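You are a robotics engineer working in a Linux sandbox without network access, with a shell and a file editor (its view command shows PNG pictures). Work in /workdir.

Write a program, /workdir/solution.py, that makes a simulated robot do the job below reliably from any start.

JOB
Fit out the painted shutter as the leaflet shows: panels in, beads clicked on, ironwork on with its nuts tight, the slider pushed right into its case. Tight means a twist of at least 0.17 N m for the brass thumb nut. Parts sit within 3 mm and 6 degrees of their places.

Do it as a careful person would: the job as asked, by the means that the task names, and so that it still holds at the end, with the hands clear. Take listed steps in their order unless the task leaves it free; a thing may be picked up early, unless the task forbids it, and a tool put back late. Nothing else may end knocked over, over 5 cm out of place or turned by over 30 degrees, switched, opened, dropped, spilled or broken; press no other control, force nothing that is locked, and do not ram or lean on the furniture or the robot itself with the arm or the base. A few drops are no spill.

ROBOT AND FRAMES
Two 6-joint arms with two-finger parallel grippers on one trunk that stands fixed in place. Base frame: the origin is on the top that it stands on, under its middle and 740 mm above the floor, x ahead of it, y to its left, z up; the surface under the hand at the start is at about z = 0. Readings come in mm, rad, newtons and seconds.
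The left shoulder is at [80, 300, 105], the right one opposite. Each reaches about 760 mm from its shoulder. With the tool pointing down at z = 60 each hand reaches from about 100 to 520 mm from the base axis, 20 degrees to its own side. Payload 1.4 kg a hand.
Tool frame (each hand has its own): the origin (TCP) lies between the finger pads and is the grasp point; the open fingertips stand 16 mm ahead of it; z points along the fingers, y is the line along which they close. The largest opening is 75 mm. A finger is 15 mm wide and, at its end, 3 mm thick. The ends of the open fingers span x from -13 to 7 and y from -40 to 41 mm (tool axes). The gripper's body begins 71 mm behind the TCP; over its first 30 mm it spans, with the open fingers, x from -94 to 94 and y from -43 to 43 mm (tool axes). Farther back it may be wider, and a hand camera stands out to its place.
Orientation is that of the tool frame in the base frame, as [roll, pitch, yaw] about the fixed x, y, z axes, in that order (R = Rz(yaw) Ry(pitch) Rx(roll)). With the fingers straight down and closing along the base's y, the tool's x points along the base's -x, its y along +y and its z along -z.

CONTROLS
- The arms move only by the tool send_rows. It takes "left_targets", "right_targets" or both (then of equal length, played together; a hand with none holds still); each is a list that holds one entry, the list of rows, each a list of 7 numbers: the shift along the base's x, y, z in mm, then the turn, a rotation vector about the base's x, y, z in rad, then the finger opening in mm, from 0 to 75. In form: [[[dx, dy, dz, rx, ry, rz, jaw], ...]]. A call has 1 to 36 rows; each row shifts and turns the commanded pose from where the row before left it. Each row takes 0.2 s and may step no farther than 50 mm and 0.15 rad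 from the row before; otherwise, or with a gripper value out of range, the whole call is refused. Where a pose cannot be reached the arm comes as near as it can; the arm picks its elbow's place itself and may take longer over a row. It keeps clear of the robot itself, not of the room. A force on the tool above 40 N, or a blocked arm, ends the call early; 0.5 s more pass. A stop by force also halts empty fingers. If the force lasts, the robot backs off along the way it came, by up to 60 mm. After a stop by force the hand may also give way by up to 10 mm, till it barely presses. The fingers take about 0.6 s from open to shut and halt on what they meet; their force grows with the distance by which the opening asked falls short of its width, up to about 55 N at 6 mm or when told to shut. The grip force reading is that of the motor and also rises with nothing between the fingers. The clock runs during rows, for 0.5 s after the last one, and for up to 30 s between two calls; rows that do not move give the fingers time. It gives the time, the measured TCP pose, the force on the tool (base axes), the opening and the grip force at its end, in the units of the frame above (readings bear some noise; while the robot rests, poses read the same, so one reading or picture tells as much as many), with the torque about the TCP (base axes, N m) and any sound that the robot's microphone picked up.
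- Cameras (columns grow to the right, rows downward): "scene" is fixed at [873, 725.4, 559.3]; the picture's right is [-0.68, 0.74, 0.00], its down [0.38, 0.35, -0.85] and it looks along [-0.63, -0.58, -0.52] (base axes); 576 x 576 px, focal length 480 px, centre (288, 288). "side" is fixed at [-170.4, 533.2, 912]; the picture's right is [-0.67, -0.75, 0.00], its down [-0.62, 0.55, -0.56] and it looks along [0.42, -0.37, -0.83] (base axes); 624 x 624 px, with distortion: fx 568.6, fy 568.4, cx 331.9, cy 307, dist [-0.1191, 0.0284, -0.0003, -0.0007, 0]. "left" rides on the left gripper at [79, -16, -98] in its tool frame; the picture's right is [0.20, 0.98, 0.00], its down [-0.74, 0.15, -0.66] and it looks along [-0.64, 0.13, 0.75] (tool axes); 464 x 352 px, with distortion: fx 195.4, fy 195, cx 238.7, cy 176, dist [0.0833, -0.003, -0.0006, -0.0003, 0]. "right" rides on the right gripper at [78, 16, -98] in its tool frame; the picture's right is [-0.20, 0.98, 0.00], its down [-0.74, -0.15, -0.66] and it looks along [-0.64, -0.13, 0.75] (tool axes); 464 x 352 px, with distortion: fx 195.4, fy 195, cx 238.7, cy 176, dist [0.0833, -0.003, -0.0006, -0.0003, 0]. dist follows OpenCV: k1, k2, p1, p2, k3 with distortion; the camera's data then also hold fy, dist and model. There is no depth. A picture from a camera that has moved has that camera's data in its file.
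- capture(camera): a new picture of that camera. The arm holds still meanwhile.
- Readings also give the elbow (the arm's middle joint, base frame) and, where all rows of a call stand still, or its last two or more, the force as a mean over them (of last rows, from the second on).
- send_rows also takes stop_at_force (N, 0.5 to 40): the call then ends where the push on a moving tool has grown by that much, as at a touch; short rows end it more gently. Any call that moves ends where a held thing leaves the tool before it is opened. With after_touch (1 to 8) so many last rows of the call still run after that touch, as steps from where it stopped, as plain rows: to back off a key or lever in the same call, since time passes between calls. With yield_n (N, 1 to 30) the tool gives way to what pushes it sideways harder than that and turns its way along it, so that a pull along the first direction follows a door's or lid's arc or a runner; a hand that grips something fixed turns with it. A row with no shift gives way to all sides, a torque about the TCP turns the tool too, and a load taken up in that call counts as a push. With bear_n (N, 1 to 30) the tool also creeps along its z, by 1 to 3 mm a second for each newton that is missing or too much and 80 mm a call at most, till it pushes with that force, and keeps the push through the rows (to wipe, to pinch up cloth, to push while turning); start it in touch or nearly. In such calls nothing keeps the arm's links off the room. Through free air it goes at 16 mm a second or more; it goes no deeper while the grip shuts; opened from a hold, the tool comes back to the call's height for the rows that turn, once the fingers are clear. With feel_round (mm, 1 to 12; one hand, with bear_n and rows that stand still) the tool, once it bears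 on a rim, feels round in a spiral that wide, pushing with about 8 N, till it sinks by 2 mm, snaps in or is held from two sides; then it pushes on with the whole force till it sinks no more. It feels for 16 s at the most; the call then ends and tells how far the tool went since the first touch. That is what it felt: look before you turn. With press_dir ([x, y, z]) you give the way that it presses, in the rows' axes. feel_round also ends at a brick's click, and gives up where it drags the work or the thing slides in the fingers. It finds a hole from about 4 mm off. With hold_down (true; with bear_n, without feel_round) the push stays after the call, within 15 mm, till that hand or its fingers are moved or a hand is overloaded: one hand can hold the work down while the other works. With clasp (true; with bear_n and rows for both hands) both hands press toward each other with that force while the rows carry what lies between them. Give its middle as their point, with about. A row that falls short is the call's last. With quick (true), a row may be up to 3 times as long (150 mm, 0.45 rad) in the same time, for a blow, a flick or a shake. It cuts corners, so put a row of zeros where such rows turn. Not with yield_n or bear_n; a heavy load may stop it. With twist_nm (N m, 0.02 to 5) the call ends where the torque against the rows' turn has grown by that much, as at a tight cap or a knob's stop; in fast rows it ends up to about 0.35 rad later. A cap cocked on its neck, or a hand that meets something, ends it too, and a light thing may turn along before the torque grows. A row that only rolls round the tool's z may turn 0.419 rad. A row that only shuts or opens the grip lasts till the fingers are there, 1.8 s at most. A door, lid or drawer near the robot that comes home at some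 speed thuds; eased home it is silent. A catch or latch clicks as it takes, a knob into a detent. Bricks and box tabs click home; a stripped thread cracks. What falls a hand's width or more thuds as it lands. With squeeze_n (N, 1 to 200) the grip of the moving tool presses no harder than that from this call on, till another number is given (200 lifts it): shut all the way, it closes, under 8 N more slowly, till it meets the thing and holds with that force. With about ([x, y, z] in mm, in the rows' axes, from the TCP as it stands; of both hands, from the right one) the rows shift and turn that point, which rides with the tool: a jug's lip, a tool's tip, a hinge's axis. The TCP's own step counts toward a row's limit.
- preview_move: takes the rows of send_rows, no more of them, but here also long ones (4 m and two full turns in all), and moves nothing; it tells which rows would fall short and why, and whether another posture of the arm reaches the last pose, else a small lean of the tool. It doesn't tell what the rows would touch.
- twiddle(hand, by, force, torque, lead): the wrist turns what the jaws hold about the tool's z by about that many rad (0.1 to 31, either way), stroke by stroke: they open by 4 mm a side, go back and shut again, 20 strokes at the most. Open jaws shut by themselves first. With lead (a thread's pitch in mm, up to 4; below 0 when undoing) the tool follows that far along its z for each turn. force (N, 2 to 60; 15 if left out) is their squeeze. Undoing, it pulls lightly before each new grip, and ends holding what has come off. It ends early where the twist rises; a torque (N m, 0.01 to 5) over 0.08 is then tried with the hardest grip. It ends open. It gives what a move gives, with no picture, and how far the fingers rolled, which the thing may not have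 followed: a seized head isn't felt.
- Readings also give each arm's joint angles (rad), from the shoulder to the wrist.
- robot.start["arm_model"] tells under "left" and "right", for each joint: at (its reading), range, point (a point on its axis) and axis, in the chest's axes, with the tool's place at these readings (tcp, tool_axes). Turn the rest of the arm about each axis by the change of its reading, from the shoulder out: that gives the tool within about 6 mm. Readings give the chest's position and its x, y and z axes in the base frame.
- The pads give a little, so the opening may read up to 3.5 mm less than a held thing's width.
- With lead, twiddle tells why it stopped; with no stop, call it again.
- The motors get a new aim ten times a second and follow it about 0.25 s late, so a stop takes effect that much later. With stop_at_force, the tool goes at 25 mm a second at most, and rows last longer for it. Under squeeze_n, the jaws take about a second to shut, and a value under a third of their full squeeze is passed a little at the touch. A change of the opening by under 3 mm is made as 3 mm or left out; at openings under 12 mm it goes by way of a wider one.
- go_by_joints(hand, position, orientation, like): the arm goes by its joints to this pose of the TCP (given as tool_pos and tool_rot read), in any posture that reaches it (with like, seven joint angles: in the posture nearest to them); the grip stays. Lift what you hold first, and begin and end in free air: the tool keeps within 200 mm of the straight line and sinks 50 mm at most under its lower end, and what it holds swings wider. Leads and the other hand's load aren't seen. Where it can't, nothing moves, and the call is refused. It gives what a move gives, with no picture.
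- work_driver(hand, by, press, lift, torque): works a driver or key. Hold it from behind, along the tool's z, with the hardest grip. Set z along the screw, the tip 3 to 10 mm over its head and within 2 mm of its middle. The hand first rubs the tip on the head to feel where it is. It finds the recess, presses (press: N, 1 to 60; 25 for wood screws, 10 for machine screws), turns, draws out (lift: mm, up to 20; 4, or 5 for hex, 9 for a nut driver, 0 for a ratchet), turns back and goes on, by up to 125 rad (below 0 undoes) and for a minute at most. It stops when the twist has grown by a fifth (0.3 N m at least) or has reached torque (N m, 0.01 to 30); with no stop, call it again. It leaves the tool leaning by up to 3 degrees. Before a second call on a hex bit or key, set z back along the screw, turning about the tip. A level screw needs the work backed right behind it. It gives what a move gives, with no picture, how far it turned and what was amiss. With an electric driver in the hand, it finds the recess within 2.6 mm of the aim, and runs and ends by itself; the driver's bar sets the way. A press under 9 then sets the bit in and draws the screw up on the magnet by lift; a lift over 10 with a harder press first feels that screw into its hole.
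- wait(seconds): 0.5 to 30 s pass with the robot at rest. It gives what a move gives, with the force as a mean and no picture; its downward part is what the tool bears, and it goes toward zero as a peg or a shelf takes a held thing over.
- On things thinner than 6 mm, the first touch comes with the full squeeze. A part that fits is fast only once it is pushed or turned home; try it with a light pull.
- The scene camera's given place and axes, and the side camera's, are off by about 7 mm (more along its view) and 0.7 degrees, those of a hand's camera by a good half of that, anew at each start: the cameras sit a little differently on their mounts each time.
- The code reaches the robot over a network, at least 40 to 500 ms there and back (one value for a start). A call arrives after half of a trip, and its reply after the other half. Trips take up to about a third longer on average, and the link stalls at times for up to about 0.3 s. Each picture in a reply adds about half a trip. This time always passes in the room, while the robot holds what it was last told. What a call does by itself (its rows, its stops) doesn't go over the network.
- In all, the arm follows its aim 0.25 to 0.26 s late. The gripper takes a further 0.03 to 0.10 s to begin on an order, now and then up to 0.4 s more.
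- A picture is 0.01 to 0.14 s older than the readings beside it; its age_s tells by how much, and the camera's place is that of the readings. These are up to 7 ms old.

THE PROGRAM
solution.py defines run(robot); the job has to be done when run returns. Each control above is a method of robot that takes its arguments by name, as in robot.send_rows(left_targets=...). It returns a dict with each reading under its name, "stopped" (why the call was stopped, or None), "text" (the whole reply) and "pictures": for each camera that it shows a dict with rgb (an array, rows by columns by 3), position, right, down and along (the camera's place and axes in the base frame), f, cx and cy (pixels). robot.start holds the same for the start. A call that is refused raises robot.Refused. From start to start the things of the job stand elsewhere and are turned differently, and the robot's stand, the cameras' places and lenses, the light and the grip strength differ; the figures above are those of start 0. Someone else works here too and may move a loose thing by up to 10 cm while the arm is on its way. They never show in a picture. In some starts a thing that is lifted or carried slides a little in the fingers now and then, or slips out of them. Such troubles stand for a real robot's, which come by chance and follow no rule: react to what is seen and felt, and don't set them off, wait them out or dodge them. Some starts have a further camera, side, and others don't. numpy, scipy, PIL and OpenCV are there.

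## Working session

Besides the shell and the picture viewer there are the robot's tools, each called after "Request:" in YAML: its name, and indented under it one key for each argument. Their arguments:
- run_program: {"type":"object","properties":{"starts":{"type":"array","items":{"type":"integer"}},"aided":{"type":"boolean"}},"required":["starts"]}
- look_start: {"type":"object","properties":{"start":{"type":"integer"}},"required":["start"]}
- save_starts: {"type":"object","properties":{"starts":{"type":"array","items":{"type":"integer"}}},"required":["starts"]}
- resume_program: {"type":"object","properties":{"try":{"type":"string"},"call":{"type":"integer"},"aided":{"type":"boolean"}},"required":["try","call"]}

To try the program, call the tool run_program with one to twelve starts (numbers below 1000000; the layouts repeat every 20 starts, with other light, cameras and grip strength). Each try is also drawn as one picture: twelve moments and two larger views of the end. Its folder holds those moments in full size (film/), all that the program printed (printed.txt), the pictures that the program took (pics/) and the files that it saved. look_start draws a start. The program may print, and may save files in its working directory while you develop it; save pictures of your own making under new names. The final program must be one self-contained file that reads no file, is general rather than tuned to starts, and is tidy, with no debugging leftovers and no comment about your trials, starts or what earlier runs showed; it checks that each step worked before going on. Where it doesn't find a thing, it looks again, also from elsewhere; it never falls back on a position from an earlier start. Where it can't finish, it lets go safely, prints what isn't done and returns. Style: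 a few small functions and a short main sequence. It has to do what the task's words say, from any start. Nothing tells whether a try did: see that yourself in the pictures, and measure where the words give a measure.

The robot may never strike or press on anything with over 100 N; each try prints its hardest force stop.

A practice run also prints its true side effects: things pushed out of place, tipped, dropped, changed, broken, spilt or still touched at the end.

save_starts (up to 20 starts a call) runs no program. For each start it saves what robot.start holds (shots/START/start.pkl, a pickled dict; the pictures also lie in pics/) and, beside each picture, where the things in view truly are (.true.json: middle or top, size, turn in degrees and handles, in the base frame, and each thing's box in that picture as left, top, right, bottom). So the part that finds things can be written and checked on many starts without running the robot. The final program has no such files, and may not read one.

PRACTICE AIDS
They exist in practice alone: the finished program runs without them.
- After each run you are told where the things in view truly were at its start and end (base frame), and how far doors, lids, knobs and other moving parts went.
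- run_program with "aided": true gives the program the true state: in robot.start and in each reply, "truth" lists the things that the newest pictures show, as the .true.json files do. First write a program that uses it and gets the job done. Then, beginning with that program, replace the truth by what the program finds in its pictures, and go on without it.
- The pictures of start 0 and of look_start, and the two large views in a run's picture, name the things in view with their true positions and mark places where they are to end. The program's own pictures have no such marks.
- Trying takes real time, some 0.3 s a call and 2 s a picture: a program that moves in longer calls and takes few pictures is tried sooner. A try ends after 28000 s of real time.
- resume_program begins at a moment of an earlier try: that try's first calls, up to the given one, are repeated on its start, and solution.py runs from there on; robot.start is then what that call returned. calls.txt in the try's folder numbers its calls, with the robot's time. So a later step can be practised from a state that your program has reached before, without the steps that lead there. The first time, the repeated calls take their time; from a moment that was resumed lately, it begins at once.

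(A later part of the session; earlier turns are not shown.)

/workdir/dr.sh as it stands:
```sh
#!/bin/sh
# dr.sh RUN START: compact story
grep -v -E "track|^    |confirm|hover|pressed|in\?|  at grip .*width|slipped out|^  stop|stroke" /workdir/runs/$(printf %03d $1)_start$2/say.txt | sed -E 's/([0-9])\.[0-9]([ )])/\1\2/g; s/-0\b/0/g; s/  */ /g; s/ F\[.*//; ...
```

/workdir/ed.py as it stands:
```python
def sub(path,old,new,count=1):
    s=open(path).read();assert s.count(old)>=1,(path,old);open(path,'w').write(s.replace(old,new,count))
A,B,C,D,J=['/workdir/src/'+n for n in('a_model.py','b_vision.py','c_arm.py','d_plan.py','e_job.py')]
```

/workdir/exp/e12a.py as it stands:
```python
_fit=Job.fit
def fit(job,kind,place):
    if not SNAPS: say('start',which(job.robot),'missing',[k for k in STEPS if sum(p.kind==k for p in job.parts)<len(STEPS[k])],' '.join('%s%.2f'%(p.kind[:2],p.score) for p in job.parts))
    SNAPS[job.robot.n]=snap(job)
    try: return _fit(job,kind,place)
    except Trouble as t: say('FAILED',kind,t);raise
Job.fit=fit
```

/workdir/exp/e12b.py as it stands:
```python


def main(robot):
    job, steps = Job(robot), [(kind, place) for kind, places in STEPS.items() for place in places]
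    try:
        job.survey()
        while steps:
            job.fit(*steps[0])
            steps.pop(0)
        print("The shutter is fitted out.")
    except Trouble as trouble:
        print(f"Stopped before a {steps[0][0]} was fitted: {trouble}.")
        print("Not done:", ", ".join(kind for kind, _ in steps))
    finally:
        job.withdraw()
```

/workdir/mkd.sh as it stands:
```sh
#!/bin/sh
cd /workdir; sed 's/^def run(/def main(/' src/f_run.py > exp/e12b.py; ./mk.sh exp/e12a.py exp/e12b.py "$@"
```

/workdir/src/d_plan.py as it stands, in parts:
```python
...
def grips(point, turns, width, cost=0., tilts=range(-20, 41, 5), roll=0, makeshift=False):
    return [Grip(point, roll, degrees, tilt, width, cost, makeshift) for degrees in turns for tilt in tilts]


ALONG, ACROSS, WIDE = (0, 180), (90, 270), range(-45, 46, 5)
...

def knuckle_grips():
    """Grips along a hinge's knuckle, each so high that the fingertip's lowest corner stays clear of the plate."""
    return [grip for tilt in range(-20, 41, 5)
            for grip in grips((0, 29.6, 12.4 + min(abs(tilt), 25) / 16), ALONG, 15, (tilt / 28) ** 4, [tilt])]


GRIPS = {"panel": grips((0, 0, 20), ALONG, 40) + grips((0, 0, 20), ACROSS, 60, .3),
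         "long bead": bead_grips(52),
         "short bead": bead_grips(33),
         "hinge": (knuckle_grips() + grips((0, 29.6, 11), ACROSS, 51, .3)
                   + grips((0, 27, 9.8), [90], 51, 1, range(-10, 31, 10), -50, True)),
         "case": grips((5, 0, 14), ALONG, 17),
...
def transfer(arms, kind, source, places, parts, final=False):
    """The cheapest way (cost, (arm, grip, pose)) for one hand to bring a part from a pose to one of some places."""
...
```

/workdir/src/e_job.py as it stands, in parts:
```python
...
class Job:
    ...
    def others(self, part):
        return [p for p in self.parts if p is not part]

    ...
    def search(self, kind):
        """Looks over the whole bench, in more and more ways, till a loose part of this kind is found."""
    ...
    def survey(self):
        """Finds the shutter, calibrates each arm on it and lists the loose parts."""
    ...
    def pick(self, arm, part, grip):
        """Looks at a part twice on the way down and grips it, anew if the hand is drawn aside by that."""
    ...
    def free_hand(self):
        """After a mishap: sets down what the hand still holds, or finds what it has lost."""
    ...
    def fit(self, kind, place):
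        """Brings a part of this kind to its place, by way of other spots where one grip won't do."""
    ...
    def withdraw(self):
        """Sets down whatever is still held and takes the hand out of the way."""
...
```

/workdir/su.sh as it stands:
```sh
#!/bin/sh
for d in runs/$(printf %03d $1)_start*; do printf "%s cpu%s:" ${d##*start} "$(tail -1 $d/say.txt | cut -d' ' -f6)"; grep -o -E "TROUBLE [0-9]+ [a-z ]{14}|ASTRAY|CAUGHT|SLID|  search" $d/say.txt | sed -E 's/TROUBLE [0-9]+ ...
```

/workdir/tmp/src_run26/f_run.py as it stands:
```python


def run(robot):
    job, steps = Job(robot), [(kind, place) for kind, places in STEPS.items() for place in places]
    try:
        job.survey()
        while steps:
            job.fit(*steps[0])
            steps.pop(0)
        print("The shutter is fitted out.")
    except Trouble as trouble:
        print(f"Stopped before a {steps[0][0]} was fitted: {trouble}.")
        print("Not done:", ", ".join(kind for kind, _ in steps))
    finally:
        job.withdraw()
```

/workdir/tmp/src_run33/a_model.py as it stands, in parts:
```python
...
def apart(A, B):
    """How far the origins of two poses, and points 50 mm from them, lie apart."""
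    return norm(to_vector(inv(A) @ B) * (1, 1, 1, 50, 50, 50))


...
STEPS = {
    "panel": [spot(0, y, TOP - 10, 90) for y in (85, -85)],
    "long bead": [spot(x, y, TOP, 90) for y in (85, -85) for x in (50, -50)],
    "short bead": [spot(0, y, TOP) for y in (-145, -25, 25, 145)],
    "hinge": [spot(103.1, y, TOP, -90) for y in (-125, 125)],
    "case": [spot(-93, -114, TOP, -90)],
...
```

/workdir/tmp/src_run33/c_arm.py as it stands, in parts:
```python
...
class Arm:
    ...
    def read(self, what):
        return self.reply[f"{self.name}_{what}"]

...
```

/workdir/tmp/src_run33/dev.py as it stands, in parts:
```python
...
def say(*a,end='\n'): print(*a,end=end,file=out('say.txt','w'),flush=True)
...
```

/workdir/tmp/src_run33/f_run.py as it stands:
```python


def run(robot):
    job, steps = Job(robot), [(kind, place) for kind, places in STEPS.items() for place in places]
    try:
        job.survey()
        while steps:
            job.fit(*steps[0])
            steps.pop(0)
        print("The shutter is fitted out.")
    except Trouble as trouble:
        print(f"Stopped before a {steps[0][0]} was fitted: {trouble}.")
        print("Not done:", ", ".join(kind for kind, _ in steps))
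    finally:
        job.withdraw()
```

Request:
run_program:
  starts: [217,37,57,117,17,203,207,212]
  aided: true

```text
start 217: the program ran to its end; ended at 345 s after 172 calls; force stops 0; side effects: none; picture: runs/034_start217/film.png
truly, at the start (base frame, mm): orange shutter panel middle [221.0, 202.0, 20.0], turned -170.0 degrees; orange shutter panel middle [370.0, 241.0, 17.0], turned -113.0 degrees; black shutter hinge middle [511.0, 201.0, 17.0], turned 68.0 degrees; black shutter hinge middle [481.0, 85.0, 17.0], turned 68.0 degrees; black bow handle middle [512.0, -130.0, 31.0], turned -90.0 degrees; black tower bolt case middle [512.0, -339.0, 18.0], turned -90.0 degrees; tower bolt slider middle [512.0, -552.0, 26.0], turned -90.0 degrees; long teal bead strip middle [302.0, -540.0, 16.0], turned -90.0 degrees; long teal bead strip middle [350.0, -540.0, 16.0], turned -90.0 degrees; long teal bead strip middle [398.0, -540.0, 16.0], turned -90.0 degrees; long teal bead strip middle [446.0, -540.0, 16.0], turned -90.0 degrees; short teal bead strip middle [140.0, -69.0, 12.0], turned -81.0 degrees; short teal bead strip middle [207.0, 7.0, 16.0], turned -100.0 degrees; short teal bead strip middle [361.0, 55.0, 16.0], turned -90.0 degrees; short teal bead strip middle [361.0, 8.0, 16.0], turned -90.0 degrees; brass thumb nut middle [238.0, -663.0, 19.0], turned -151.0 degrees
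truly, at the end (base frame, mm): orange shutter panel middle [221.0, 202.0, 20.0], turned -170.0 degrees; orange shutter panel middle [370.0, 241.0, 17.0], turned -113.0 degrees; black shutter hinge middle [431.0, -110.0, 45.0], turned -90.0 degrees; black shutter hinge middle [431.0, -361.0, 45.0], turned -90.0 degrees; black bow handle middle [512.0, -130.0, 31.0], turned -90.0 degrees; black tower bolt case middle [512.0, -339.0, 18.0], turned -90.0 degrees; tower bolt slider middle [512.0, -553.0, 26.0], turned -90.0 degrees; long teal bead strip middle [302.0, -540.0, 16.0], turned -90.0 degrees; long teal bead strip middle [350.0, -540.0, 16.0], turned -90.0 degrees; long teal bead strip middle [398.0, -540.0, 16.0], turned -90.0 degrees; long teal bead strip middle [446.0, -540.0, 16.0], turned -90.0 degrees; short teal bead strip middle [140.0, -69.0, 12.0], turned -81.0 degrees; short teal bead strip middle [207.0, 7.0, 16.0], turned -100.0 degrees; short teal bead strip middle [361.0, 55.0, 16.0], turned -90.0 degrees; short teal bead strip middle [361.0, 8.0, 16.0], turned -90.0 degrees; brass thumb nut middle [238.0, -663.0, 19.0], turned -151.0 degrees

start 37: the program ran to its end; ended at 309 s after 164 calls; force stops 0; side effects: none; picture: runs/034_start37/film.png
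truly, at the start (base frame, mm): orange shutter panel middle [221.0, 202.0, 20.0], turned -170.0 degrees; orange shutter panel middle [370.0, 241.0, 17.0], turned -113.0 degrees; black shutter hinge middle [511.0, 201.0, 17.0], turned 68.0 degrees; black shutter hinge middle [481.0, 85.0, 17.0], turned 68.0 degrees; black bow handle middle [512.0, -130.0, 31.0], turned -90.0 degrees; black tower bolt case middle [512.0, -339.0, 18.0], turned -90.0 degrees; tower bolt slider middle [512.0, -552.0, 26.0], turned -90.0 degrees; long teal bead strip middle [302.0, -540.0, 16.0], turned -90.0 degrees; long teal bead strip middle [350.0, -540.0, 16.0], turned -90.0 degrees; long teal bead strip middle [398.0, -540.0, 16.0], turned -90.0 degrees; long teal bead strip middle [446.0, -540.0, 16.0], turned -90.0 degrees; short teal bead strip middle [140.0, -69.0, 12.0], turned -81.0 degrees; short teal bead strip middle [207.0, 7.0, 16.0], turned -100.0 degrees; short teal bead strip middle [361.0, 55.0, 16.0], turned -90.0 degrees; short teal bead strip middle [361.0, 8.0, 16.0], turned -90.0 degrees; brass thumb nut middle [238.0, -663.0, 19.0], turned -151.0 degrees
truly, at the end (base frame, mm): orange shutter panel middle [221.0, 202.0, 20.0], turned -170.0 degrees; orange shutter panel middle [370.0, 241.0, 17.0], turned -113.0 degrees; black shutter hinge middle [430.0, -111.0, 45.0], turned -90.0 degrees; black shutter hinge middle [431.0, -359.0, 45.0], turned -90.0 degrees; black bow handle middle [512.0, -130.0, 31.0], turned -90.0 degrees; black tower bolt case middle [512.0, -339.0, 18.0], turned -90.0 degrees; tower bolt slider middle [512.0, -552.0, 26.0], turned -90.0 degrees; long teal bead strip middle [302.0, -540.0, 16.0], turned -90.0 degrees; long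 teal bead strip middle [350.0, -540.0, 16.0], turned -90.0 degrees; long teal bead strip middle [398.0, -540.0, 16.0], turned -90.0 degrees; long teal bead strip middle [446.0, -540.0, 16.0], turned -90.0 degrees; short teal bead strip middle [140.0, -69.0, 12.0], turned -81.0 degrees; short teal bead strip middle [207.0, 7.0, 16.0], turned -100.0 degrees; short teal bead strip middle [361.0, 55.0, 16.0], turned -90.0 degrees; short teal bead strip middle [361.0, 8.0, 16.0], turned -90.0 degrees; brass thumb nut middle [238.0, -663.0, 19.0], turned -151.0 degrees

start 57: the program ran to its end; ended at 287 s after 188 calls; force stops 0; side effects: none; picture: runs/034_start57/film.png
truly, at the start (base frame, mm): orange shutter panel middle [221.0, 202.0, 20.0], turned -170.0 degrees; orange shutter panel middle [370.0, 241.0, 17.0], turned -113.0 degrees; black shutter hinge middle [511.0, 201.0, 17.0], turned 68.0 degrees; black shutter hinge middle [481.0, 85.0, 17.0], turned 68.0 degrees; black bow handle middle [512.0, -130.0, 31.0], turned -90.0 degrees; black tower bolt case middle [512.0, -339.0, 18.0], turned -90.0 degrees; tower bolt slider middle [512.0, -552.0, 26.0], turned -90.0 degrees; long teal bead strip middle [302.0, -540.0, 16.0], turned -90.0 degrees; long teal bead strip middle [350.0, -540.0, 16.0], turned -90.0 degrees; long teal bead strip middle [398.0, -540.0, 16.0], turned -90.0 degrees; long teal bead strip middle [446.0, -540.0, 16.0], turned -90.0 degrees; short teal bead strip middle [140.0, -69.0, 12.0], turned -81.0 degrees; short teal bead strip middle [207.0, 7.0, 16.0], turned -100.0 degrees; short teal bead strip middle [361.0, 55.0, 16.0], turned -90.0 degrees; short teal bead strip middle [361.0, 8.0, 16.0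], turned -90.0 degrees; brass thumb nut middle [238.0, -663.0, 19.0], turned -151.0 degrees
truly, at the end (base frame, mm): orange shutter panel middle [221.0, 202.0, 20.0], turned -170.0 degrees; orange shutter panel middle [370.0, 241.0, 17.0], turned -113.0 degrees; black shutter hinge middle [431.0, -109.0, 45.0], turned -90.0 degrees; black shutter hinge middle [430.0, -360.0, 45.0], turned -90.0 degrees; black bow handle middle [512.0, -130.0, 31.0], turned -90.0 degrees; black tower bolt case middle [503.0, -398.0, 18.0], turned -90.0 degrees; tower bolt slider middle [512.0, -553.0, 26.0], turned -90.0 degrees; long teal bead strip middle [302.0, -540.0, 16.0], turned -90.0 degrees; long teal bead strip middle [350.0, -540.0, 16.0], turned -90.0 degrees; long teal bead strip middle [398.0, -540.0, 16.0], turned -90.0 degrees; long teal bead strip middle [446.0, -540.0, 16.0], turned -90.0 degrees; short teal bead strip middle [140.0, -69.0, 12.0], turned -81.0 degrees; short teal bead strip middle [207.0, 7.0, 16.0], turned -99.0 degrees; short teal bead strip middle [361.0, 55.0, 16.0], turned -90.0 degrees; short teal bead strip middle [361.0, 8.0, 16.0], turned -90.0 degrees; brass thumb nut middle [238.0, -663.0, 19.0], turned -150.0 degrees

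start 117: the program ran to its end; ended at 362 s after 205 calls; force stops 0; side effects: none; picture: runs/034_start117/film.png
truly, at the start (base frame, mm): orange shutter panel middle [221.0, 202.0, 20.0], turned -170.0 degrees; orange shutter panel middle [370.0, 241.0, 17.0], turned -113.0 degrees; black shutter hinge middle [511.0, 201.0, 17.0], turned 68.0 degrees; black shutter hinge middle [481.0, 85.0, 17.0], turned 68.0 degrees; black bow handle middle [512.0, -130.0, 31.0], turned -90.0 degrees; black tower bolt case middle [512.0, -339.0, 18.0], turned -90.0 degrees; tower bolt slider middle [512.0, -552.0, 26.0], turned -90.0 degrees; long teal bead strip middle [302.0, -540.0, 16.0], turned -90.0 degrees; long teal bead strip middle [350.0, -540.0, 16.0], turned -90.0 degrees; long teal bead strip middle [398.0, -540.0, 16.0], turned -90.0 degrees; long teal bead strip middle [446.0, -540.0, 16.0], turned -90.0 degrees; short teal bead strip middle [140.0, -69.0, 12.0], turned -81.0 degrees; short teal bead strip middle [207.0, 7.0, 16.0], turned -100.0 degrees; short teal bead strip middle [361.0, 55.0, 16.0], turned -90.0 degrees; short teal bead strip middle [361.0, 8.0, 16.0], turned -90.0 degrees; brass thumb nut middle [238.0, -663.0, 19.0], turned -151.0 degrees
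truly, at the end (base frame, mm): orange shutter panel middle [221.0, 202.0, 20.0], turned -170.0 degrees; orange shutter panel middle [370.0, 241.0, 17.0], turned -113.0 degrees; black shutter hinge middle [430.0, -110.0, 45.0], turned -90.0 degrees; black shutter hinge middle [431.0, -360.0, 45.0], turned -90.0 degrees; black bow handle middle [512.0, -130.0, 31.0], turned -90.0 degrees; black tower bolt case middle [512.0, -339.0, 18.0], turned -90.0 degrees; tower bolt slider middle [512.0, -552.0, 26.0], turned -90.0 degrees; long teal bead strip middle [302.0, -540.0, 16.0], turned -90.0 degrees; long teal bead strip middle [350.0, -540.0, 16.0], turned -90.0 degrees; long teal bead strip middle [398.0, -540.0, 16.0], turned -90.0 degrees; long teal bead strip middle [446.0, -540.0, 16.0], turned -90.0 degrees; short teal bead strip middle [140.0, -69.0, 12.0], turned -81.0 degrees; short teal bead strip middle [207.0, 7.0, 16.0], turned -100.0 degrees; short teal bead strip middle [361.0, 55.0, 16.0], turned -90.0 degrees; short teal bead strip middle [361.0, 8.0, 16.0], turned -90.0 degrees; brass thumb nut middle [238.0, -663.0, 19.0], turned -151.0 degrees

start 17: the program ran to its end; ended at 540 s after 314 calls; force stops 0; side effects: none; picture: runs/034_start17/film.png
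truly, at the start (base frame, mm): orange shutter panel middle [221.0, 202.0, 20.0], turned -170.0 degrees; orange shutter panel middle [370.0, 241.0, 17.0], turned -113.0 degrees; black shutter hinge middle [511.0, 201.0, 17.0], turned 68.0 degrees; black shutter hinge middle [481.0, 85.0, 17.0], turned 68.0 degrees; black bow handle middle [512.0, -130.0, 31.0], turned -90.0 degrees; black tower bolt case middle [512.0, -339.0, 18.0], turned -90.0 degrees; tower bolt slider middle [512.0, -552.0, 26.0], turned -90.0 degrees; long teal bead strip middle [302.0, -540.0, 16.0], turned -90.0 degrees; long teal bead strip middle [350.0, -540.0, 16.0], turned -90.0 degrees; long teal bead strip middle [398.0, -540.0, 16.0], turned -90.0 degrees; long teal bead strip middle [446.0, -540.0, 16.0], turned -90.0 degrees; short teal bead strip middle [140.0, -69.0, 12.0], turned -81.0 degrees; short teal bead strip middle [207.0, 7.0, 16.0], turned -100.0 degrees; short teal bead strip middle [361.0, 55.0, 16.0], turned -90.0 degrees; short teal bead strip middle [361.0, 8.0, 16.0], turned -90.0 degrees; brass thumb nut middle [238.0, -663.0, 19.0], turned -151.0 degrees
truly, at the end (base frame, mm): orange shutter panel middle [222.0, 202.0, 20.0], turned -170.0 degrees; orange shutter panel middle [370.0, 241.0, 17.0], turned -113.0 degrees; black shutter hinge middle [430.0, -110.0, 45.0], turned -90.0 degrees; black shutter hinge middle [431.0, -361.0, 45.0], turned -90.0 degrees; black bow handle middle [512.0, -130.0, 31.0], turned -90.0 degrees; black tower bolt case middle [512.0, -339.0, 18.0], turned -90.0 degrees; tower bolt slider middle [512.0, -552.0, 26.0], turned -90.0 degrees; long teal bead strip middle [302.0, -540.0, 16.0], turned -90.0 degrees; long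 teal bead strip middle [350.0, -540.0, 16.0], turned -90.0 degrees; long teal bead strip middle [398.0, -540.0, 16.0], turned -90.0 degrees; long teal bead strip middle [446.0, -540.0, 16.0], turned -90.0 degrees; short teal bead strip middle [140.0, -68.0, 12.0], turned -81.0 degrees; short teal bead strip middle [207.0, 7.0, 16.0], turned -100.0 degrees; short teal bead strip middle [361.0, 55.0, 16.0], turned -90.0 degrees; short teal bead strip middle [361.0, 8.0, 16.0], turned -90.0 degrees; brass thumb nut middle [238.0, -663.0, 19.0], turned -151.0 degrees

start 203: the program ran to its end; ended at 367 s after 226 calls; force stops 0; side effects: none; picture: runs/034_start203/film.png
truly, at the start (base frame, mm): orange shutter panel middle [241.0, 449.0, 20.0], turned -7.0 degrees; orange shutter panel middle [361.0, 497.0, 20.0], turned -90.0 degrees; black shutter hinge middle [522.0, 512.0, 17.0], turned 76.0 degrees; black shutter hinge middle [482.0, 402.0, 17.0], turned -90.0 degrees; black bow handle middle [512.0, 220.0, 31.0], turned -90.0 degrees; black tower bolt case middle [506.0, -73.0, 18.0], turned -85.0 degrees; tower bolt slider middle [510.0, -262.0, 26.0], turned -87.0 degrees; long teal bead strip middle [302.0, -190.0, 16.0], turned -90.0 degrees; long teal bead strip middle [350.0, -190.0, 16.0], turned -90.0 degrees; long teal bead strip middle [398.0, -190.0, 16.0], turned -90.0 degrees; long teal bead strip middle [446.0, -190.0, 16.0], turned -90.0 degrees; short teal bead strip middle [156.0, 298.0, 12.0], turned -29.0 degrees; short teal bead strip middle [239.0, 358.0, 16.0], turned -90.0 degrees; short teal bead strip middle [437.0, 560.0, 16.0], turned 14.0 degrees; short teal bead strip middle [361.0, 358.0,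 16.0], turned -90.0 degrees; brass thumb nut middle [219.0, -271.0, 19.0], turned -87.0 degrees
truly, at the end (base frame, mm): orange shutter panel middle [241.0, 449.0, 20.0], turned -7.0 degrees; orange shutter panel middle [361.0, 497.0, 20.0], turned -90.0 degrees; black shutter hinge middle [430.0, 241.0, 45.0], turned -90.0 degrees; black shutter hinge middle [430.0, -10.0, 45.0], turned -90.0 degrees; black bow handle middle [512.0, 220.0, 31.0], turned -90.0 degrees; black tower bolt case middle [506.0, -73.0, 18.0], turned -85.0 degrees; tower bolt slider middle [510.0, -262.0, 26.0], turned -87.0 degrees; long teal bead strip middle [302.0, -190.0, 16.0], turned -90.0 degrees; long teal bead strip middle [350.0, -190.0, 16.0], turned -90.0 degrees; long teal bead strip middle [398.0, -190.0, 16.0], turned -90.0 degrees; long teal bead strip middle [446.0, -190.0, 16.0], turned -90.0 degrees; short teal bead strip middle [156.0, 298.0, 12.0], turned -29.0 degrees; short teal bead strip middle [239.0, 358.0, 16.0], turned -90.0 degrees; short teal bead strip middle [437.0, 560.0, 16.0], turned 14.0 degrees; short teal bead strip middle [361.0, 358.0, 16.0], turned -90.0 degrees; brass thumb nut middle [219.0, -271.0, 19.0], turned -87.0 degrees

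start 207: the program ran to its end; ended at 375 s after 240 calls; force stops 0; side effects: none; picture: runs/034_start207/film.png
truly, at the start (base frame, mm): orange shutter panel middle [208.0, 423.0, 20.0], turned 74.0 degrees; orange shutter panel middle [366.0, 539.0, 11.0], turned 154.0 degrees; black shutter hinge middle [492.0, 421.0, 17.0], turned 175.0 degrees; black shutter hinge middle [482.0, 302.0, 17.0], turned -90.0 degrees; black bow handle middle [512.0, 120.0, 31.0], turned -90.0 degrees; black tower bolt case middle [512.0, -89.0, 18.0], turned -90.0 degrees; tower bolt slider middle [512.0, -302.0, 26.0], turned -90.0 degrees; long teal bead strip middle [302.0, -290.0, 16.0], turned -90.0 degrees; long teal bead strip middle [350.0, -290.0, 16.0], turned -90.0 degrees; long teal bead strip middle [398.0, -290.0, 16.0], turned -90.0 degrees; long teal bead strip middle [446.0, -290.0, 16.0], turned -90.0 degrees; short teal bead strip middle [239.0, 305.0, 16.0], turned -90.0 degrees; short teal bead strip middle [239.0, 258.0, 16.0], turned -90.0 degrees; short teal bead strip middle [361.0, 305.0, 16.0], turned -90.0 degrees; short teal bead strip middle [361.0, 367.0, 16.0], turned -100.0 degrees; brass thumb nut middle [253.0, -367.0, 19.0], turned 82.0 degrees
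truly, at the end (base frame, mm): orange shutter panel middle [208.0, 423.0, 20.0], turned 74.0 degrees; orange shutter panel middle [366.0, 539.0, 11.0], turned 154.0 degrees; black shutter hinge middle [430.0, 140.0, 45.0], turned -90.0 degrees; black shutter hinge middle [430.0, -110.0, 45.0], turned -91.0 degrees; black bow handle middle [512.0, 120.0, 31.0], turned -90.0 degrees; black tower bolt case middle [512.0, -89.0, 18.0], turned -90.0 degrees; tower bolt slider middle [512.0, -302.0, 26.0], turned -90.0 degrees; long teal bead strip middle [302.0, -290.0, 16.0], turned -90.0 degrees; long teal bead strip middle [350.0, -290.0, 16.0], turned -90.0 degrees; long teal bead strip middle [398.0, -290.0, 16.0], turned -90.0 degrees; long teal bead strip middle [446.0, -290.0, 16.0], turned -90.0 degrees; short teal bead strip middle [239.0, 305.0, 16.0], turned -90.0 degrees; short teal bead strip middle [239.0, 258.0, 16.0], turned -90.0 degrees; short teal bead strip middle [361.0, 305.0, 16.0], turned -90.0 degrees; short teal bead strip middle [361.0, 367.0, 16.0], turned -100.0 degrees; brass thumb nut middle [253.0, -367.0, 19.0], turned 82.0 degrees

start 212: the program ran to its end; ended at 275 s after 176 calls; force stops 0; side effects: none; picture: runs/034_start212/film.png
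truly, at the start (base frame, mm): orange shutter panel middle [209.0, 361.0, 20.0], turned -10.0 degrees; orange shutter panel middle [351.0, 386.0, 20.0], turned -89.0 degrees; black shutter hinge middle [508.0, 380.0, 17.0], turned -77.0 degrees; black shutter hinge middle [500.0, 225.0, 17.0], turned 75.0 degrees; black bow handle middle [512.0, 70.0, 31.0], turned -90.0 degrees; black tower bolt case middle [512.0, -139.0, 18.0], turned -90.0 degrees; tower bolt slider middle [511.0, -318.0, 26.0], turned -103.0 degrees; long teal bead strip middle [302.0, -340.0, 16.0], turned -90.0 degrees; long teal bead strip middle [350.0, -340.0, 16.0], turned -90.0 degrees; long teal bead strip middle [398.0, -340.0, 16.0], turned -90.0 degrees; long teal bead strip middle [446.0, -340.0, 16.0], turned -90.0 degrees; short teal bead strip middle [239.0, 255.0, 16.0], turned -90.0 degrees; short teal bead strip middle [110.0, 129.0, 7.0], turned 81.0 degrees; short teal bead strip middle [399.0, 276.0, 16.0], turned -19.0 degrees; short teal bead strip middle [361.0, 208.0, 16.0], turned -90.0 degrees; brass thumb nut middle [227.0, -448.0, 19.0], turned 141.0 degrees
truly, at the end (base frame, mm): orange shutter panel middle [209.0, 361.0, 20.0], turned -10.0 degrees; orange shutter panel middle [351.0, 386.0, 20.0], turned -89.0 degrees; black shutter hinge middle [430.0, 90.0, 45.0], turned -90.0 degrees; black shutter hinge middle [431.0, -160.0, 45.0], turned -90.0 degrees; black bow handle middle [512.0, 70.0, 31.0], turned -90.0 degrees; black tower bolt case middle [512.0, -139.0, 18.0], turned -90.0 degrees; tower bolt slider middle [511.0, -318.0, 26.0], turned -103.0 degrees; long teal bead strip middle [302.0, -340.0, 16.0], turned -90.0 degrees; long teal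 bead strip middle [350.0, -340.0, 16.0], turned -90.0 degrees; long teal bead strip middle [398.0, -340.0, 16.0], turned -90.0 degrees; long teal bead strip middle [446.0, -340.0, 16.0], turned -90.0 degrees; short teal bead strip middle [239.0, 255.0, 16.0], turned -90.0 degrees; short teal bead strip middle [110.0, 129.0, 7.0], turned 81.0 degrees; short teal bead strip middle [399.0, 276.0, 16.0], turned -19.0 degrees; short teal bead strip middle [361.0, 208.0, 16.0], turned -90.0 degrees; brass thumb nut middle [227.0, -448.0, 19.0], turned 141.0 degrees
```

```bash
cd /workdir && ./su.sh 34; for s in 17 207 203 117; do echo "== $s"; W=130 ./dr.sh 34 $s | grep -v mistrust | head -34; done
```

```text
117 cpu95: 1 it has missed ;
17 cpu99: 2 SLID; 3 it has missed ; 1 it slipped out;
203 cpu89: 1 SLID; 2 it has missed ; 1 it has turned ;
207 cpu90: 2 it has missed ;
212 cpu86: 1 it has missed ;
217 cpu90:
37 cpu90: 1 SLID; 1 it lies otherw;
57 cpu90:
== 17
0.73 0.76 0.74 0.78 0.63 0.43 0.55 [13 -3 0. ] [ 0 -1 0 0 1 3 0 0.5] [137 126 119.2]
0.81 0.78 0.81 0.81 0.78 0.72 0.65 [-21 -10. 0.6] [ 0 0 0 0 0 -2 0 0.3] [102 90 87.7]
start 17 missing [] sl0.91 ca0.85 lo0.87 lo0.87 pa0.85 ha0.79 lo0.85 lo0.85 sh0.88 pa0.80 sh0.86 hi0.83 nu0.90 sh0.84 nu0.88 nu0.8
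hinge 31 left tilt 0 cost 3 (153 321 9 0 0 68) -> (-90 320 9 0 0 0)
 down
hinge 51 right tilt -5 cost 0 (-90 319 9 0 0 0) -> (103 -125 36 0 0 -90)
 rolled? 0.79 0.79 0.76 0.25 0.18 0.20 0.24 0.25 0.20 (102 -125 36 0 0 -90)
 ok 80 0.74
hinge 81 left tilt 0 cost 3 (185 435 8 0 0 67) -> (-90 320 9 0 0 180)
 down
hinge 104 right tilt -10 cost 0 (-90 319 9 0 0 179) -> (103 125 36 0 0 -90)
 rolled? 0.57 0.66 0.69 0.68 0.55 0.49 0.48 0.49 0.50 (102 124 41 -9 7 -89)
 TROUBLE 135 it has missed its stud and rolled in the fingers
 SLID (1 0 -8 0 -2 0) 0.22 0.51
 down
hinge 149 right tilt -10 cost 0 (-88 317 9 0 0 -179) -> (103 125 36 0 0 -90)
 rolled? 0.66 0.71 0.72 0.70 0.50 0.47 0.49 0.52 0.49 (102 125 40 -7 6 -89)
 TROUBLE 177 it has missed its stud and rolled in the fingers
 SLID (0 0 -7 0 -2 0) 0.22 0.57
 down
hinge 189 right tilt -10 cost 0 (-89 317 9 0 0 -179) -> (103 125 36 0 0 -90)
 rolled? 0.28 0.33 0.69 0.70 0.71 0.71 0.59 0.56 0.58 (103 126 44 -13 13 -88)
 TROUBLE 215 it has missed its stud and rolled in the fingers
 down
 locate 0.81 235 hinge 3 (-86 320 8 0 0 179)
hinge 236 right tilt -10 cost 0 (-86 320 8 0 0 179) -> (103 125 36 0 0 -90)
 locate 0.81 254 hinge 3 (-90 301 8 0 0 179)
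hinge 255 right tilt -5 cost 0 (-90 301 8 0 0 179) -> (103 125 36 0 0 -90)
 rolled? 0.73 0.73 0.69 0.47 0.41 0.42 0.37 0.36 0.32 (102 124 36 0 0 -89)
 ok 288 0.70
calls 290 previews 24 cpu 99 waited 573 wall 863 sim 540 MB 169
== 207
0.77 0.77 0.77 0.74 0.68 0.76 0.50 [ 0 -5. 0.4] [0 -1. 0 1. 0. 1 2 0.7] [109 105 105.5]
0.78 0.74 0.82 0.67 0.72 0.73 0.65 [-9 -5 -1.2] [ 0 0 0 0 0 -1 0 0.8] [104 101 98.4]
start 3 missing [] lo0.91 lo0.91 lo0.91 lo0.90 ha0.82 pa0.86 ca0.82 sh0.92 sh0.92 sh0.88 pa0.80 hi0.85 sh0.84 nu0.84 hi0.77 nu0.84
hinge 32 left tilt 0 cost 3 (155 287 8 0 0 -90) -> (-215 -80 0 0 0 -45)
 down
hinge 56 right tilt -5 cost 0 (-216 -80 0 0 0 -45) -> (103 -125 36 0 0 -90)
 rolled? 0.25 0.60 0.65 0.66 0.54 0.42 0.41 0.42 0.36 (102 -125 42 -10 10 -89)
 TROUBLE 86 it has missed its stud and rolled in the fingers
 down
 locate 0.76 102 hinge 3 (-215 -120 0 0 0 -45)
hinge 102 right tilt -5 cost 0 (-215 -120 0 0 0 -45) -> (103 -125 36 0 0 -90)
 rolled? 0.27 0.29 0.52 0.67 0.63 0.64 0.39 0.45 0.47 (102 -125 44 -10 14 -89)
 TROUBLE 131 it has missed its stud and rolled in the fingers
 down
 locate 0.77 147 hinge 3 (-215 -121 0 0 0 -45)
hinge 147 right tilt -5 cost 0 (-215 -121 0 0 0 -45) -> (103 -125 36 0 0 -90)
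 rolled? 0.71 0.73 0.65 0.31 0.31 0.31 0.28 0.23 0.15 (102 -124 36 0 0 -90)
 ok 179 0.69
hinge 180 left tilt 5 cost 0 (164 406 8 0 0 176) -> (103 125 36 0 0 -90)
 rolled? 0.73 0.73 0.31 0.31 0.16 0.15 0.11 0.11 0.12 (102 125 36 0 0 -89)
 ok 216 0.67
calls 219 previews 21 cpu 90 waited 340 wall 609 sim 374 MB 169
== 203
0.82 0.76 0.79 0.80 0.76 0.71 0.66 [-9 -7. 0.8] [0. -1 0 0 0 -2 0 0.7] [123 130 129.8]
0.73 0.80 0.80 0.72 0.75 0.78 0.62 [ 7 -10 -1.3] [0. -1. 0 0 0 1 2 1.3] [122 109 107.8]
start 2 missing ['short bead'] ha0.87 lo0.93 ca0.85 lo0.89 lo0.88 pa0.85 hi0.87 lo0.82 pa0.82 sh0.89 sl0.82 sh0.84 sh0.84 nu0.88 n
hinge 31 left tilt 30 cost 1 (155 286 9 0 0 -90) -> (103 -125 36 0 0 -90)
 rolled? 0.86 0.74 0.15 0.11 0.10 0.11 0.09 0.15 0.16 (102 -125 38 0 0 -90)
 ok 71 0.84
hinge 71 left tilt 25 cost 1 (196 396 9 0 0 75) -> (103 125 36 0 0 -90)
 TROUBLE 87 it has turned in the fingers
 down
 locate 0.81 106 hinge 3 (176 278 8 0 0 89)
hinge 106 left tilt 0 cost 0 (176 278 8 0 0 89) -> (103 125 36 0 0 -90)
 rolled? 0.32 0.26 0.51 0.67 0.75 0.75 0.76 0.34 0.27 (103 124 44 -15 12 -89)
 TROUBLE 132 it has missed its stud and rolled in the fingers
 down
 locate 0.82 149 hinge 3 (181 282 9 0 0 90)
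hinge 149 left tilt 0 cost 0 (181 282 9 0 0 90) -> (103 125 36 0 0 -90)
 rolled? 0.30 0.30 0.74 0.75 0.73 0.72 0.59 0.38 0.25 (103 121 46 -13 11 -89)
 TROUBLE 175 it has missed its stud and rolled in the fingers
 down
 locate 0.83 193 hinge 3 (181 280 9 0 0 90)
hinge 193 left tilt 0 cost 0 (181 280 9 0 0 90) -> (103 125 36 0 0 -90)
 SLID (0 0 -3 -2 -2 0) 0.25 0.60
 rolled? 0.77 0.78 0.52 0.29 0.27 0.26 0.26 0.17 0.13 (103 125 40 -5 5 -89)
 ok 224 0.74
calls 226 previews 0 cpu 89 waited 394 wall 632 sim 367 MB 169
== 117
0.72 0.76 0.73 0.75 0.71 0.49 0.58 [31 -9 0.7] [ 0 -1 0 0 1 4. 0 0.4] [112 109. 110.3]
0.77 0.81 0.80 0.80 0.74 0.73 0.68 [ -3 -16 0.5] [ 0 0 0 0 0 -2 0 0.4] [95 89 85.3]
start 19 missing [] sl0.94 lo0.90 lo0.88 ca0.84 lo0.88 lo0.87 pa0.85 ha0.78 sh0.88 sh0.87 hi0.84 sh0.85 nu0.90 pa0.77 nu0.90 nu0.8
hinge 31 left tilt 5 cost 3 (155 320 8 0 0 68) -> (-90 320 9 0 0 0)
 down
hinge 49 right tilt -5 cost 0 (-90 319 9 0 0 0) -> (103 -125 36 0 0 -90)
 rolled? 0.83 0.83 0.82 0.22 0.23 0.22 0.24 0.20 0.21 (102 -124 37 0 0 -89)
 ok 85 0.73
hinge 86 left tilt 0 cost 3 (185 435 9 0 0 67) -> (-90 320 9 0 0 180)
 down
hinge 107 right tilt -10 cost 0 (-89 319 9 0 0 -179) -> (103 125 36 0 0 -90)
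 rolled? 0.38 0.68 0.69 0.68 0.68 0.52 0.45 0.50 0.47 (102 125 41 -8 7 -89)
 TROUBLE 131 it has missed its stud and rolled in the fingers
 down
 locate 0.81 151 hinge 3 (-88 321 9 0 0 179)
hinge 152 right tilt -5 cost 0 (-88 321 9 0 0 179) -> (103 125 36 0 0 -90)
 rolled? 0.78 0.82 0.49 0.42 0.41 0.41 0.40 0.37 0.29 (103 124 37 0 0 -89)
 ok 182 0.70
calls 185 previews 20 cpu 95 waited 337 wall 631 sim 362 MB 169
```

```bash
cd /workdir && cat > t71.py <<'E'
import glob,re,collections,sys
for run in map(int,sys.argv[1:]):
    C=collections.Counter()
    for d in sorted(glob.glob('runs/%03d_start*'%run)):
        try: L=open(d+'/say.txt').read()
        except Exception: continue
        for b in re.split(r'\n(?=[a-z])',L):
            if b.startswith('hinge') and '-> (103.1' in b.split('\n')[0] and 'hover' in b and 'INJECT' not in b:
                w=re.search(r'width ([\d.]+)',b);t=re.search(r'TROUBLE \d+ (.{14})',b)
                C[('across' if float(w[1])>40 else 'along',b.count('in?'),t[1] if t else 'ok')]+=1
    print(run,dict(C))
E
python t71.py 15 16 17 18 19 20 21 22 23 25 26 27 28 34; sed -n '/^hinge 104/,/TROUBLE/p' runs/034_start17/say.txt | cut -c1-170; sed -n '/^hinge 56/,/TROUBLE/p' runs/034_start207/say.txt | cut -c1-170; sed -n '/^hinge 71/,/TROUBLE/p' runs/034_start203/say.txt | cut -c1-170;  sed -n '/^hinge 106/,/TROUBLE/p' runs/034_start203/say.txt | cut -c1-170
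```

```text
15 {}
16 {('along', 1, 'ok'): 16, ('across', 1, 'ok'): 5, ('along', 4, 'ok'): 1, ('along', 3, 'it has turned '): 1}
17 {}
18 {}
19 {}
20 {}
21 {}
22 {}
23 {('across', 1, 'ok'): 5, ('along', 1, 'ok'): 7}
25 {('across', 1, 'ok'): 1, ('along', 1, 'ok'): 7}
26 {('along', 1, 'it has missed '): 2, ('along', 1, 'ok'): 4, ('across', 1, 'ok'): 4}
27 {}
28 {('along', 1, 'ok'): 2, ('across', 1, 'ok'): 1}
34 {('along', 1, 'ok'): 14, ('along', 1, 'it has missed '): 9, ('across', 1, 'ok'): 2}
hinge 104 right tilt -10 cost 0.1 (-90.0 319.7 9.0 0.0 0.0 179.9) -> (103.1 125.0 36.7 0.0 0.0 -90.0)
  confirm 106 0.71 (-0.5 0.6 -0.2 0.1 -0.1 -0.1) 0.00
  confirm 108 0.66 (-0.7 0.2 -0.0 0.1 -0.1 0.6) 0.00
  at grip (0.1 -0.0 0.9 0.0 0.0 -0.1) width 15.1 (0.5 -1.0 0.5 0.1 0.0 -0.1)
    track 0.77 0.77 (-0.4 0.2 -0.0 -0.2 -0.7 -0.3)
    track 0.75 0.75 (-0.5 0.2 0.0 -0.4 -0.6 -0.4)
    track 0.69 0.69 (-0.4 0.2 -0.1 0.5 -1.2 0.2)
  hover 130 (0.0 0.6 15.6 0.4 0.2 0.3)
  in? 133 (-1.3 -2.1 -1.8 -0.1 0.5 0.1) F[ 1.2 -1.2  9.4] w14.8 
    track 0.34 0.34 (-0.6 0.2 0.3 0.3 -1.2 -0.9)
  rolled? 0.57 0.66 0.69 0.68 0.55 0.49 0.48 0.49 0.50 (102.2 124.5 41.7 -9.7 7.8 -89.6)
  TROUBLE 135 it has missed its stud and rolled in the fingers F[-0.4  0.   0.1] w14.8 
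hinge 56 right tilt -5 cost 0.0 (-216.3 -80.1 0.0 0.0 0.0 -45.0) -> (103.1 -125.0 36.7 0.0 0.0 -90.0)
  confirm 58 0.73 (0.2 -0.9 -0.0 0.1 -0.1 0.1) 0.00
  confirm 60 0.70 (-0.3 -0.0 -0.0 0.1 -0.1 0.2) 0.00
  at grip (-0.8 -0.4 -0.4 -0.1 -0.2 -0.2) width 15.0 (-1.2 0.1 0.2 0.0 -0.1 0.0)
    track 0.64 0.64 (-0.4 0.1 0.2 -0.5 -0.4 -0.6)
    track 0.70 0.70 (-0.4 0.2 0.2 -0.4 -0.3 -0.5)
    track 0.62 0.67 (-0.4 0.4 -1.6 -0.4 1.7 -0.5)
  hover 81 (-0.4 0.1 15.9 0.1 -0.1 0.1)
  in? 84 (-0.5 -1.2 -0.3 -0.4 0.2 0.2) F[ 1.1 -0.2  9. ] w14.8 
    track 0.16 0.16 (-0.3 0.0 0.2 -0.1 0.4 0.3)
  rolled? 0.25 0.60 0.65 0.66 0.54 0.42 0.41 0.42 0.36 (102.5 -125.0 42.4 -10.5 10.5 -89.4)
  TROUBLE 86 it has missed its stud and rolled in the fingers F[-1.5  0.2  0. ] w14.8 
hinge 71 left tilt 25 cost 1.3 (196.8 396.0 9.0 0.0 -0.0 75.8) -> (103.1 125.0 36.7 0.0 0.0 -90.0)
  confirm 73 0.80 (0.7 1.4 -0.2 -0.1 -0.0 -0.1) 0.00
  mistrust 0.51 0.47 0.44 [ 0.2 -0.4  0. ]
  confirm 75 0.80 (1.4 0.6 -0.1 -0.0 -0.1 0.1) 0.00
  at grip (0.5 0.3 1.0 0.0 -0.1 -0.0) width 15.0 (0.5 0.2 0.9 0.0 -0.1 -0.0)
    track 0.24 0.24 (0.6 0.0 0.6 0.0 1.6 -0.1)
  TROUBLE 87 it has turned in the fingers F[-1.5  0.2 -1.9] w14.6 
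hinge 106 left tilt 0 cost 0.0 (176.8 278.9 8.7 0.3 -0.1 89.9) -> (103.1 125.0 36.7 0.0 0.0 -90.0)
  confirm 108 0.80 (-1.2 0.7 -0.2 0.0 0.0 -0.1) 0.00
  confirm 110 0.80 (-0.1 -0.4 -0.0 -0.0 0.1 -0.1) 0.00
  at grip (0.8 -0.0 0.2 -0.1 0.2 0.0) width 15.0 (0.5 0.3 0.6 -0.2 0.1 -0.2)
    track 0.74 0.74 (1.7 -0.3 0.6 0.6 -0.4 0.2)
    track 0.72 0.72 (1.7 -0.3 0.3 0.2 0.3 0.2)
    track 0.73 0.73 (1.6 -0.2 0.6 0.6 -0.4 0.2)
  hover 127 (0.2 0.6 15.6 0.1 -0.2 0.2)
  in? 130 (1.8 0.1 0.1 0.2 -0.9 0.0) F[0.8 1.2 8.8] w14.6 
    track 0.16 0.34 (-0.6 0.0 4.8 -0.1 -0.8 0.3)
  rolled? 0.32 0.26 0.51 0.67 0.75 0.75 0.76 0.34 0.27 (103.0 124.9 44.4 -15.9 12.9 -89.1)
  TROUBLE 132 it has missed its stud and rolled in the fingers F[-1.6 -0.4  0.2] w14.6 
```

```bash
cd /workdir && cat > tmp/p.py <<'E'
from ed import *
sub(D,'''def knuckle_grips():
    """Grips along a hinge's knuckle, each so high that the fingertip's lowest corner stays clear of the plate."""
    return [grip for tilt in range(-20, 41, 5)
            for grip in grips((0, 29.6, 12.4 + min(abs(tilt), 25) / 16), ALONG, 15, (tilt / 28) ** 4, [tilt])]
''','''def knuckle_grips():
    """Grips along a hinge's knuckle: deep ones to fit it, and ones that keep the fingertip well off its plate."""
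    ways = grips((0, 29.6, 12), ALONG, 15, .3, range(-20, 21, 5))
    for tilt in range(-20, 41, 5):
        ways += grips((0, 29.6, 12.3 + np.clip(tilt / 20, 0, 1)), ALONG, 15, tilts=[tilt], makeshift=True)
    return ways
''')
sub(D,"grips((0, 29.6, 11), ACROSS, 51, .3)\n","grips((0, 29.6, 11), ACROSS, 51)\n")
E
PYTHONPATH=. python tmp/p.py; cat > exp/e19.py <<'E'
def main(R):
    global WALL
    WALL=1500;job=Job(R);job.survey();every=GRIPS['hinge'];rng=np.random.default_rng(1)
    try:
        for place in STEPS['hinge']: job.fit('hinge',place)
        for k in range(10):
            place=STEPS['hinge'][k//2%2]
            part=min([p for p in job.parts if p.kind=='hinge'],key=lambda p:apart(p.pose,place));part.fitted=False;part.studied=True
            GRIPS['hinge']=every
            arm,grip,_=transfer(job.arms,'hinge',part.pose,[place],job.others(part),True)[1]
            say('off');job.pick(arm,part,grip);job.free_hand()
            GRIPS['hinge']=[g for g in every if g.makeshift or (g.width>40)==k%2]
            job.fit('hinge',place)
    except Trouble as t: say('T',t)
    job.withdraw()
E
./mkd.sh exp/e19.py
```

```text
(no output)
```

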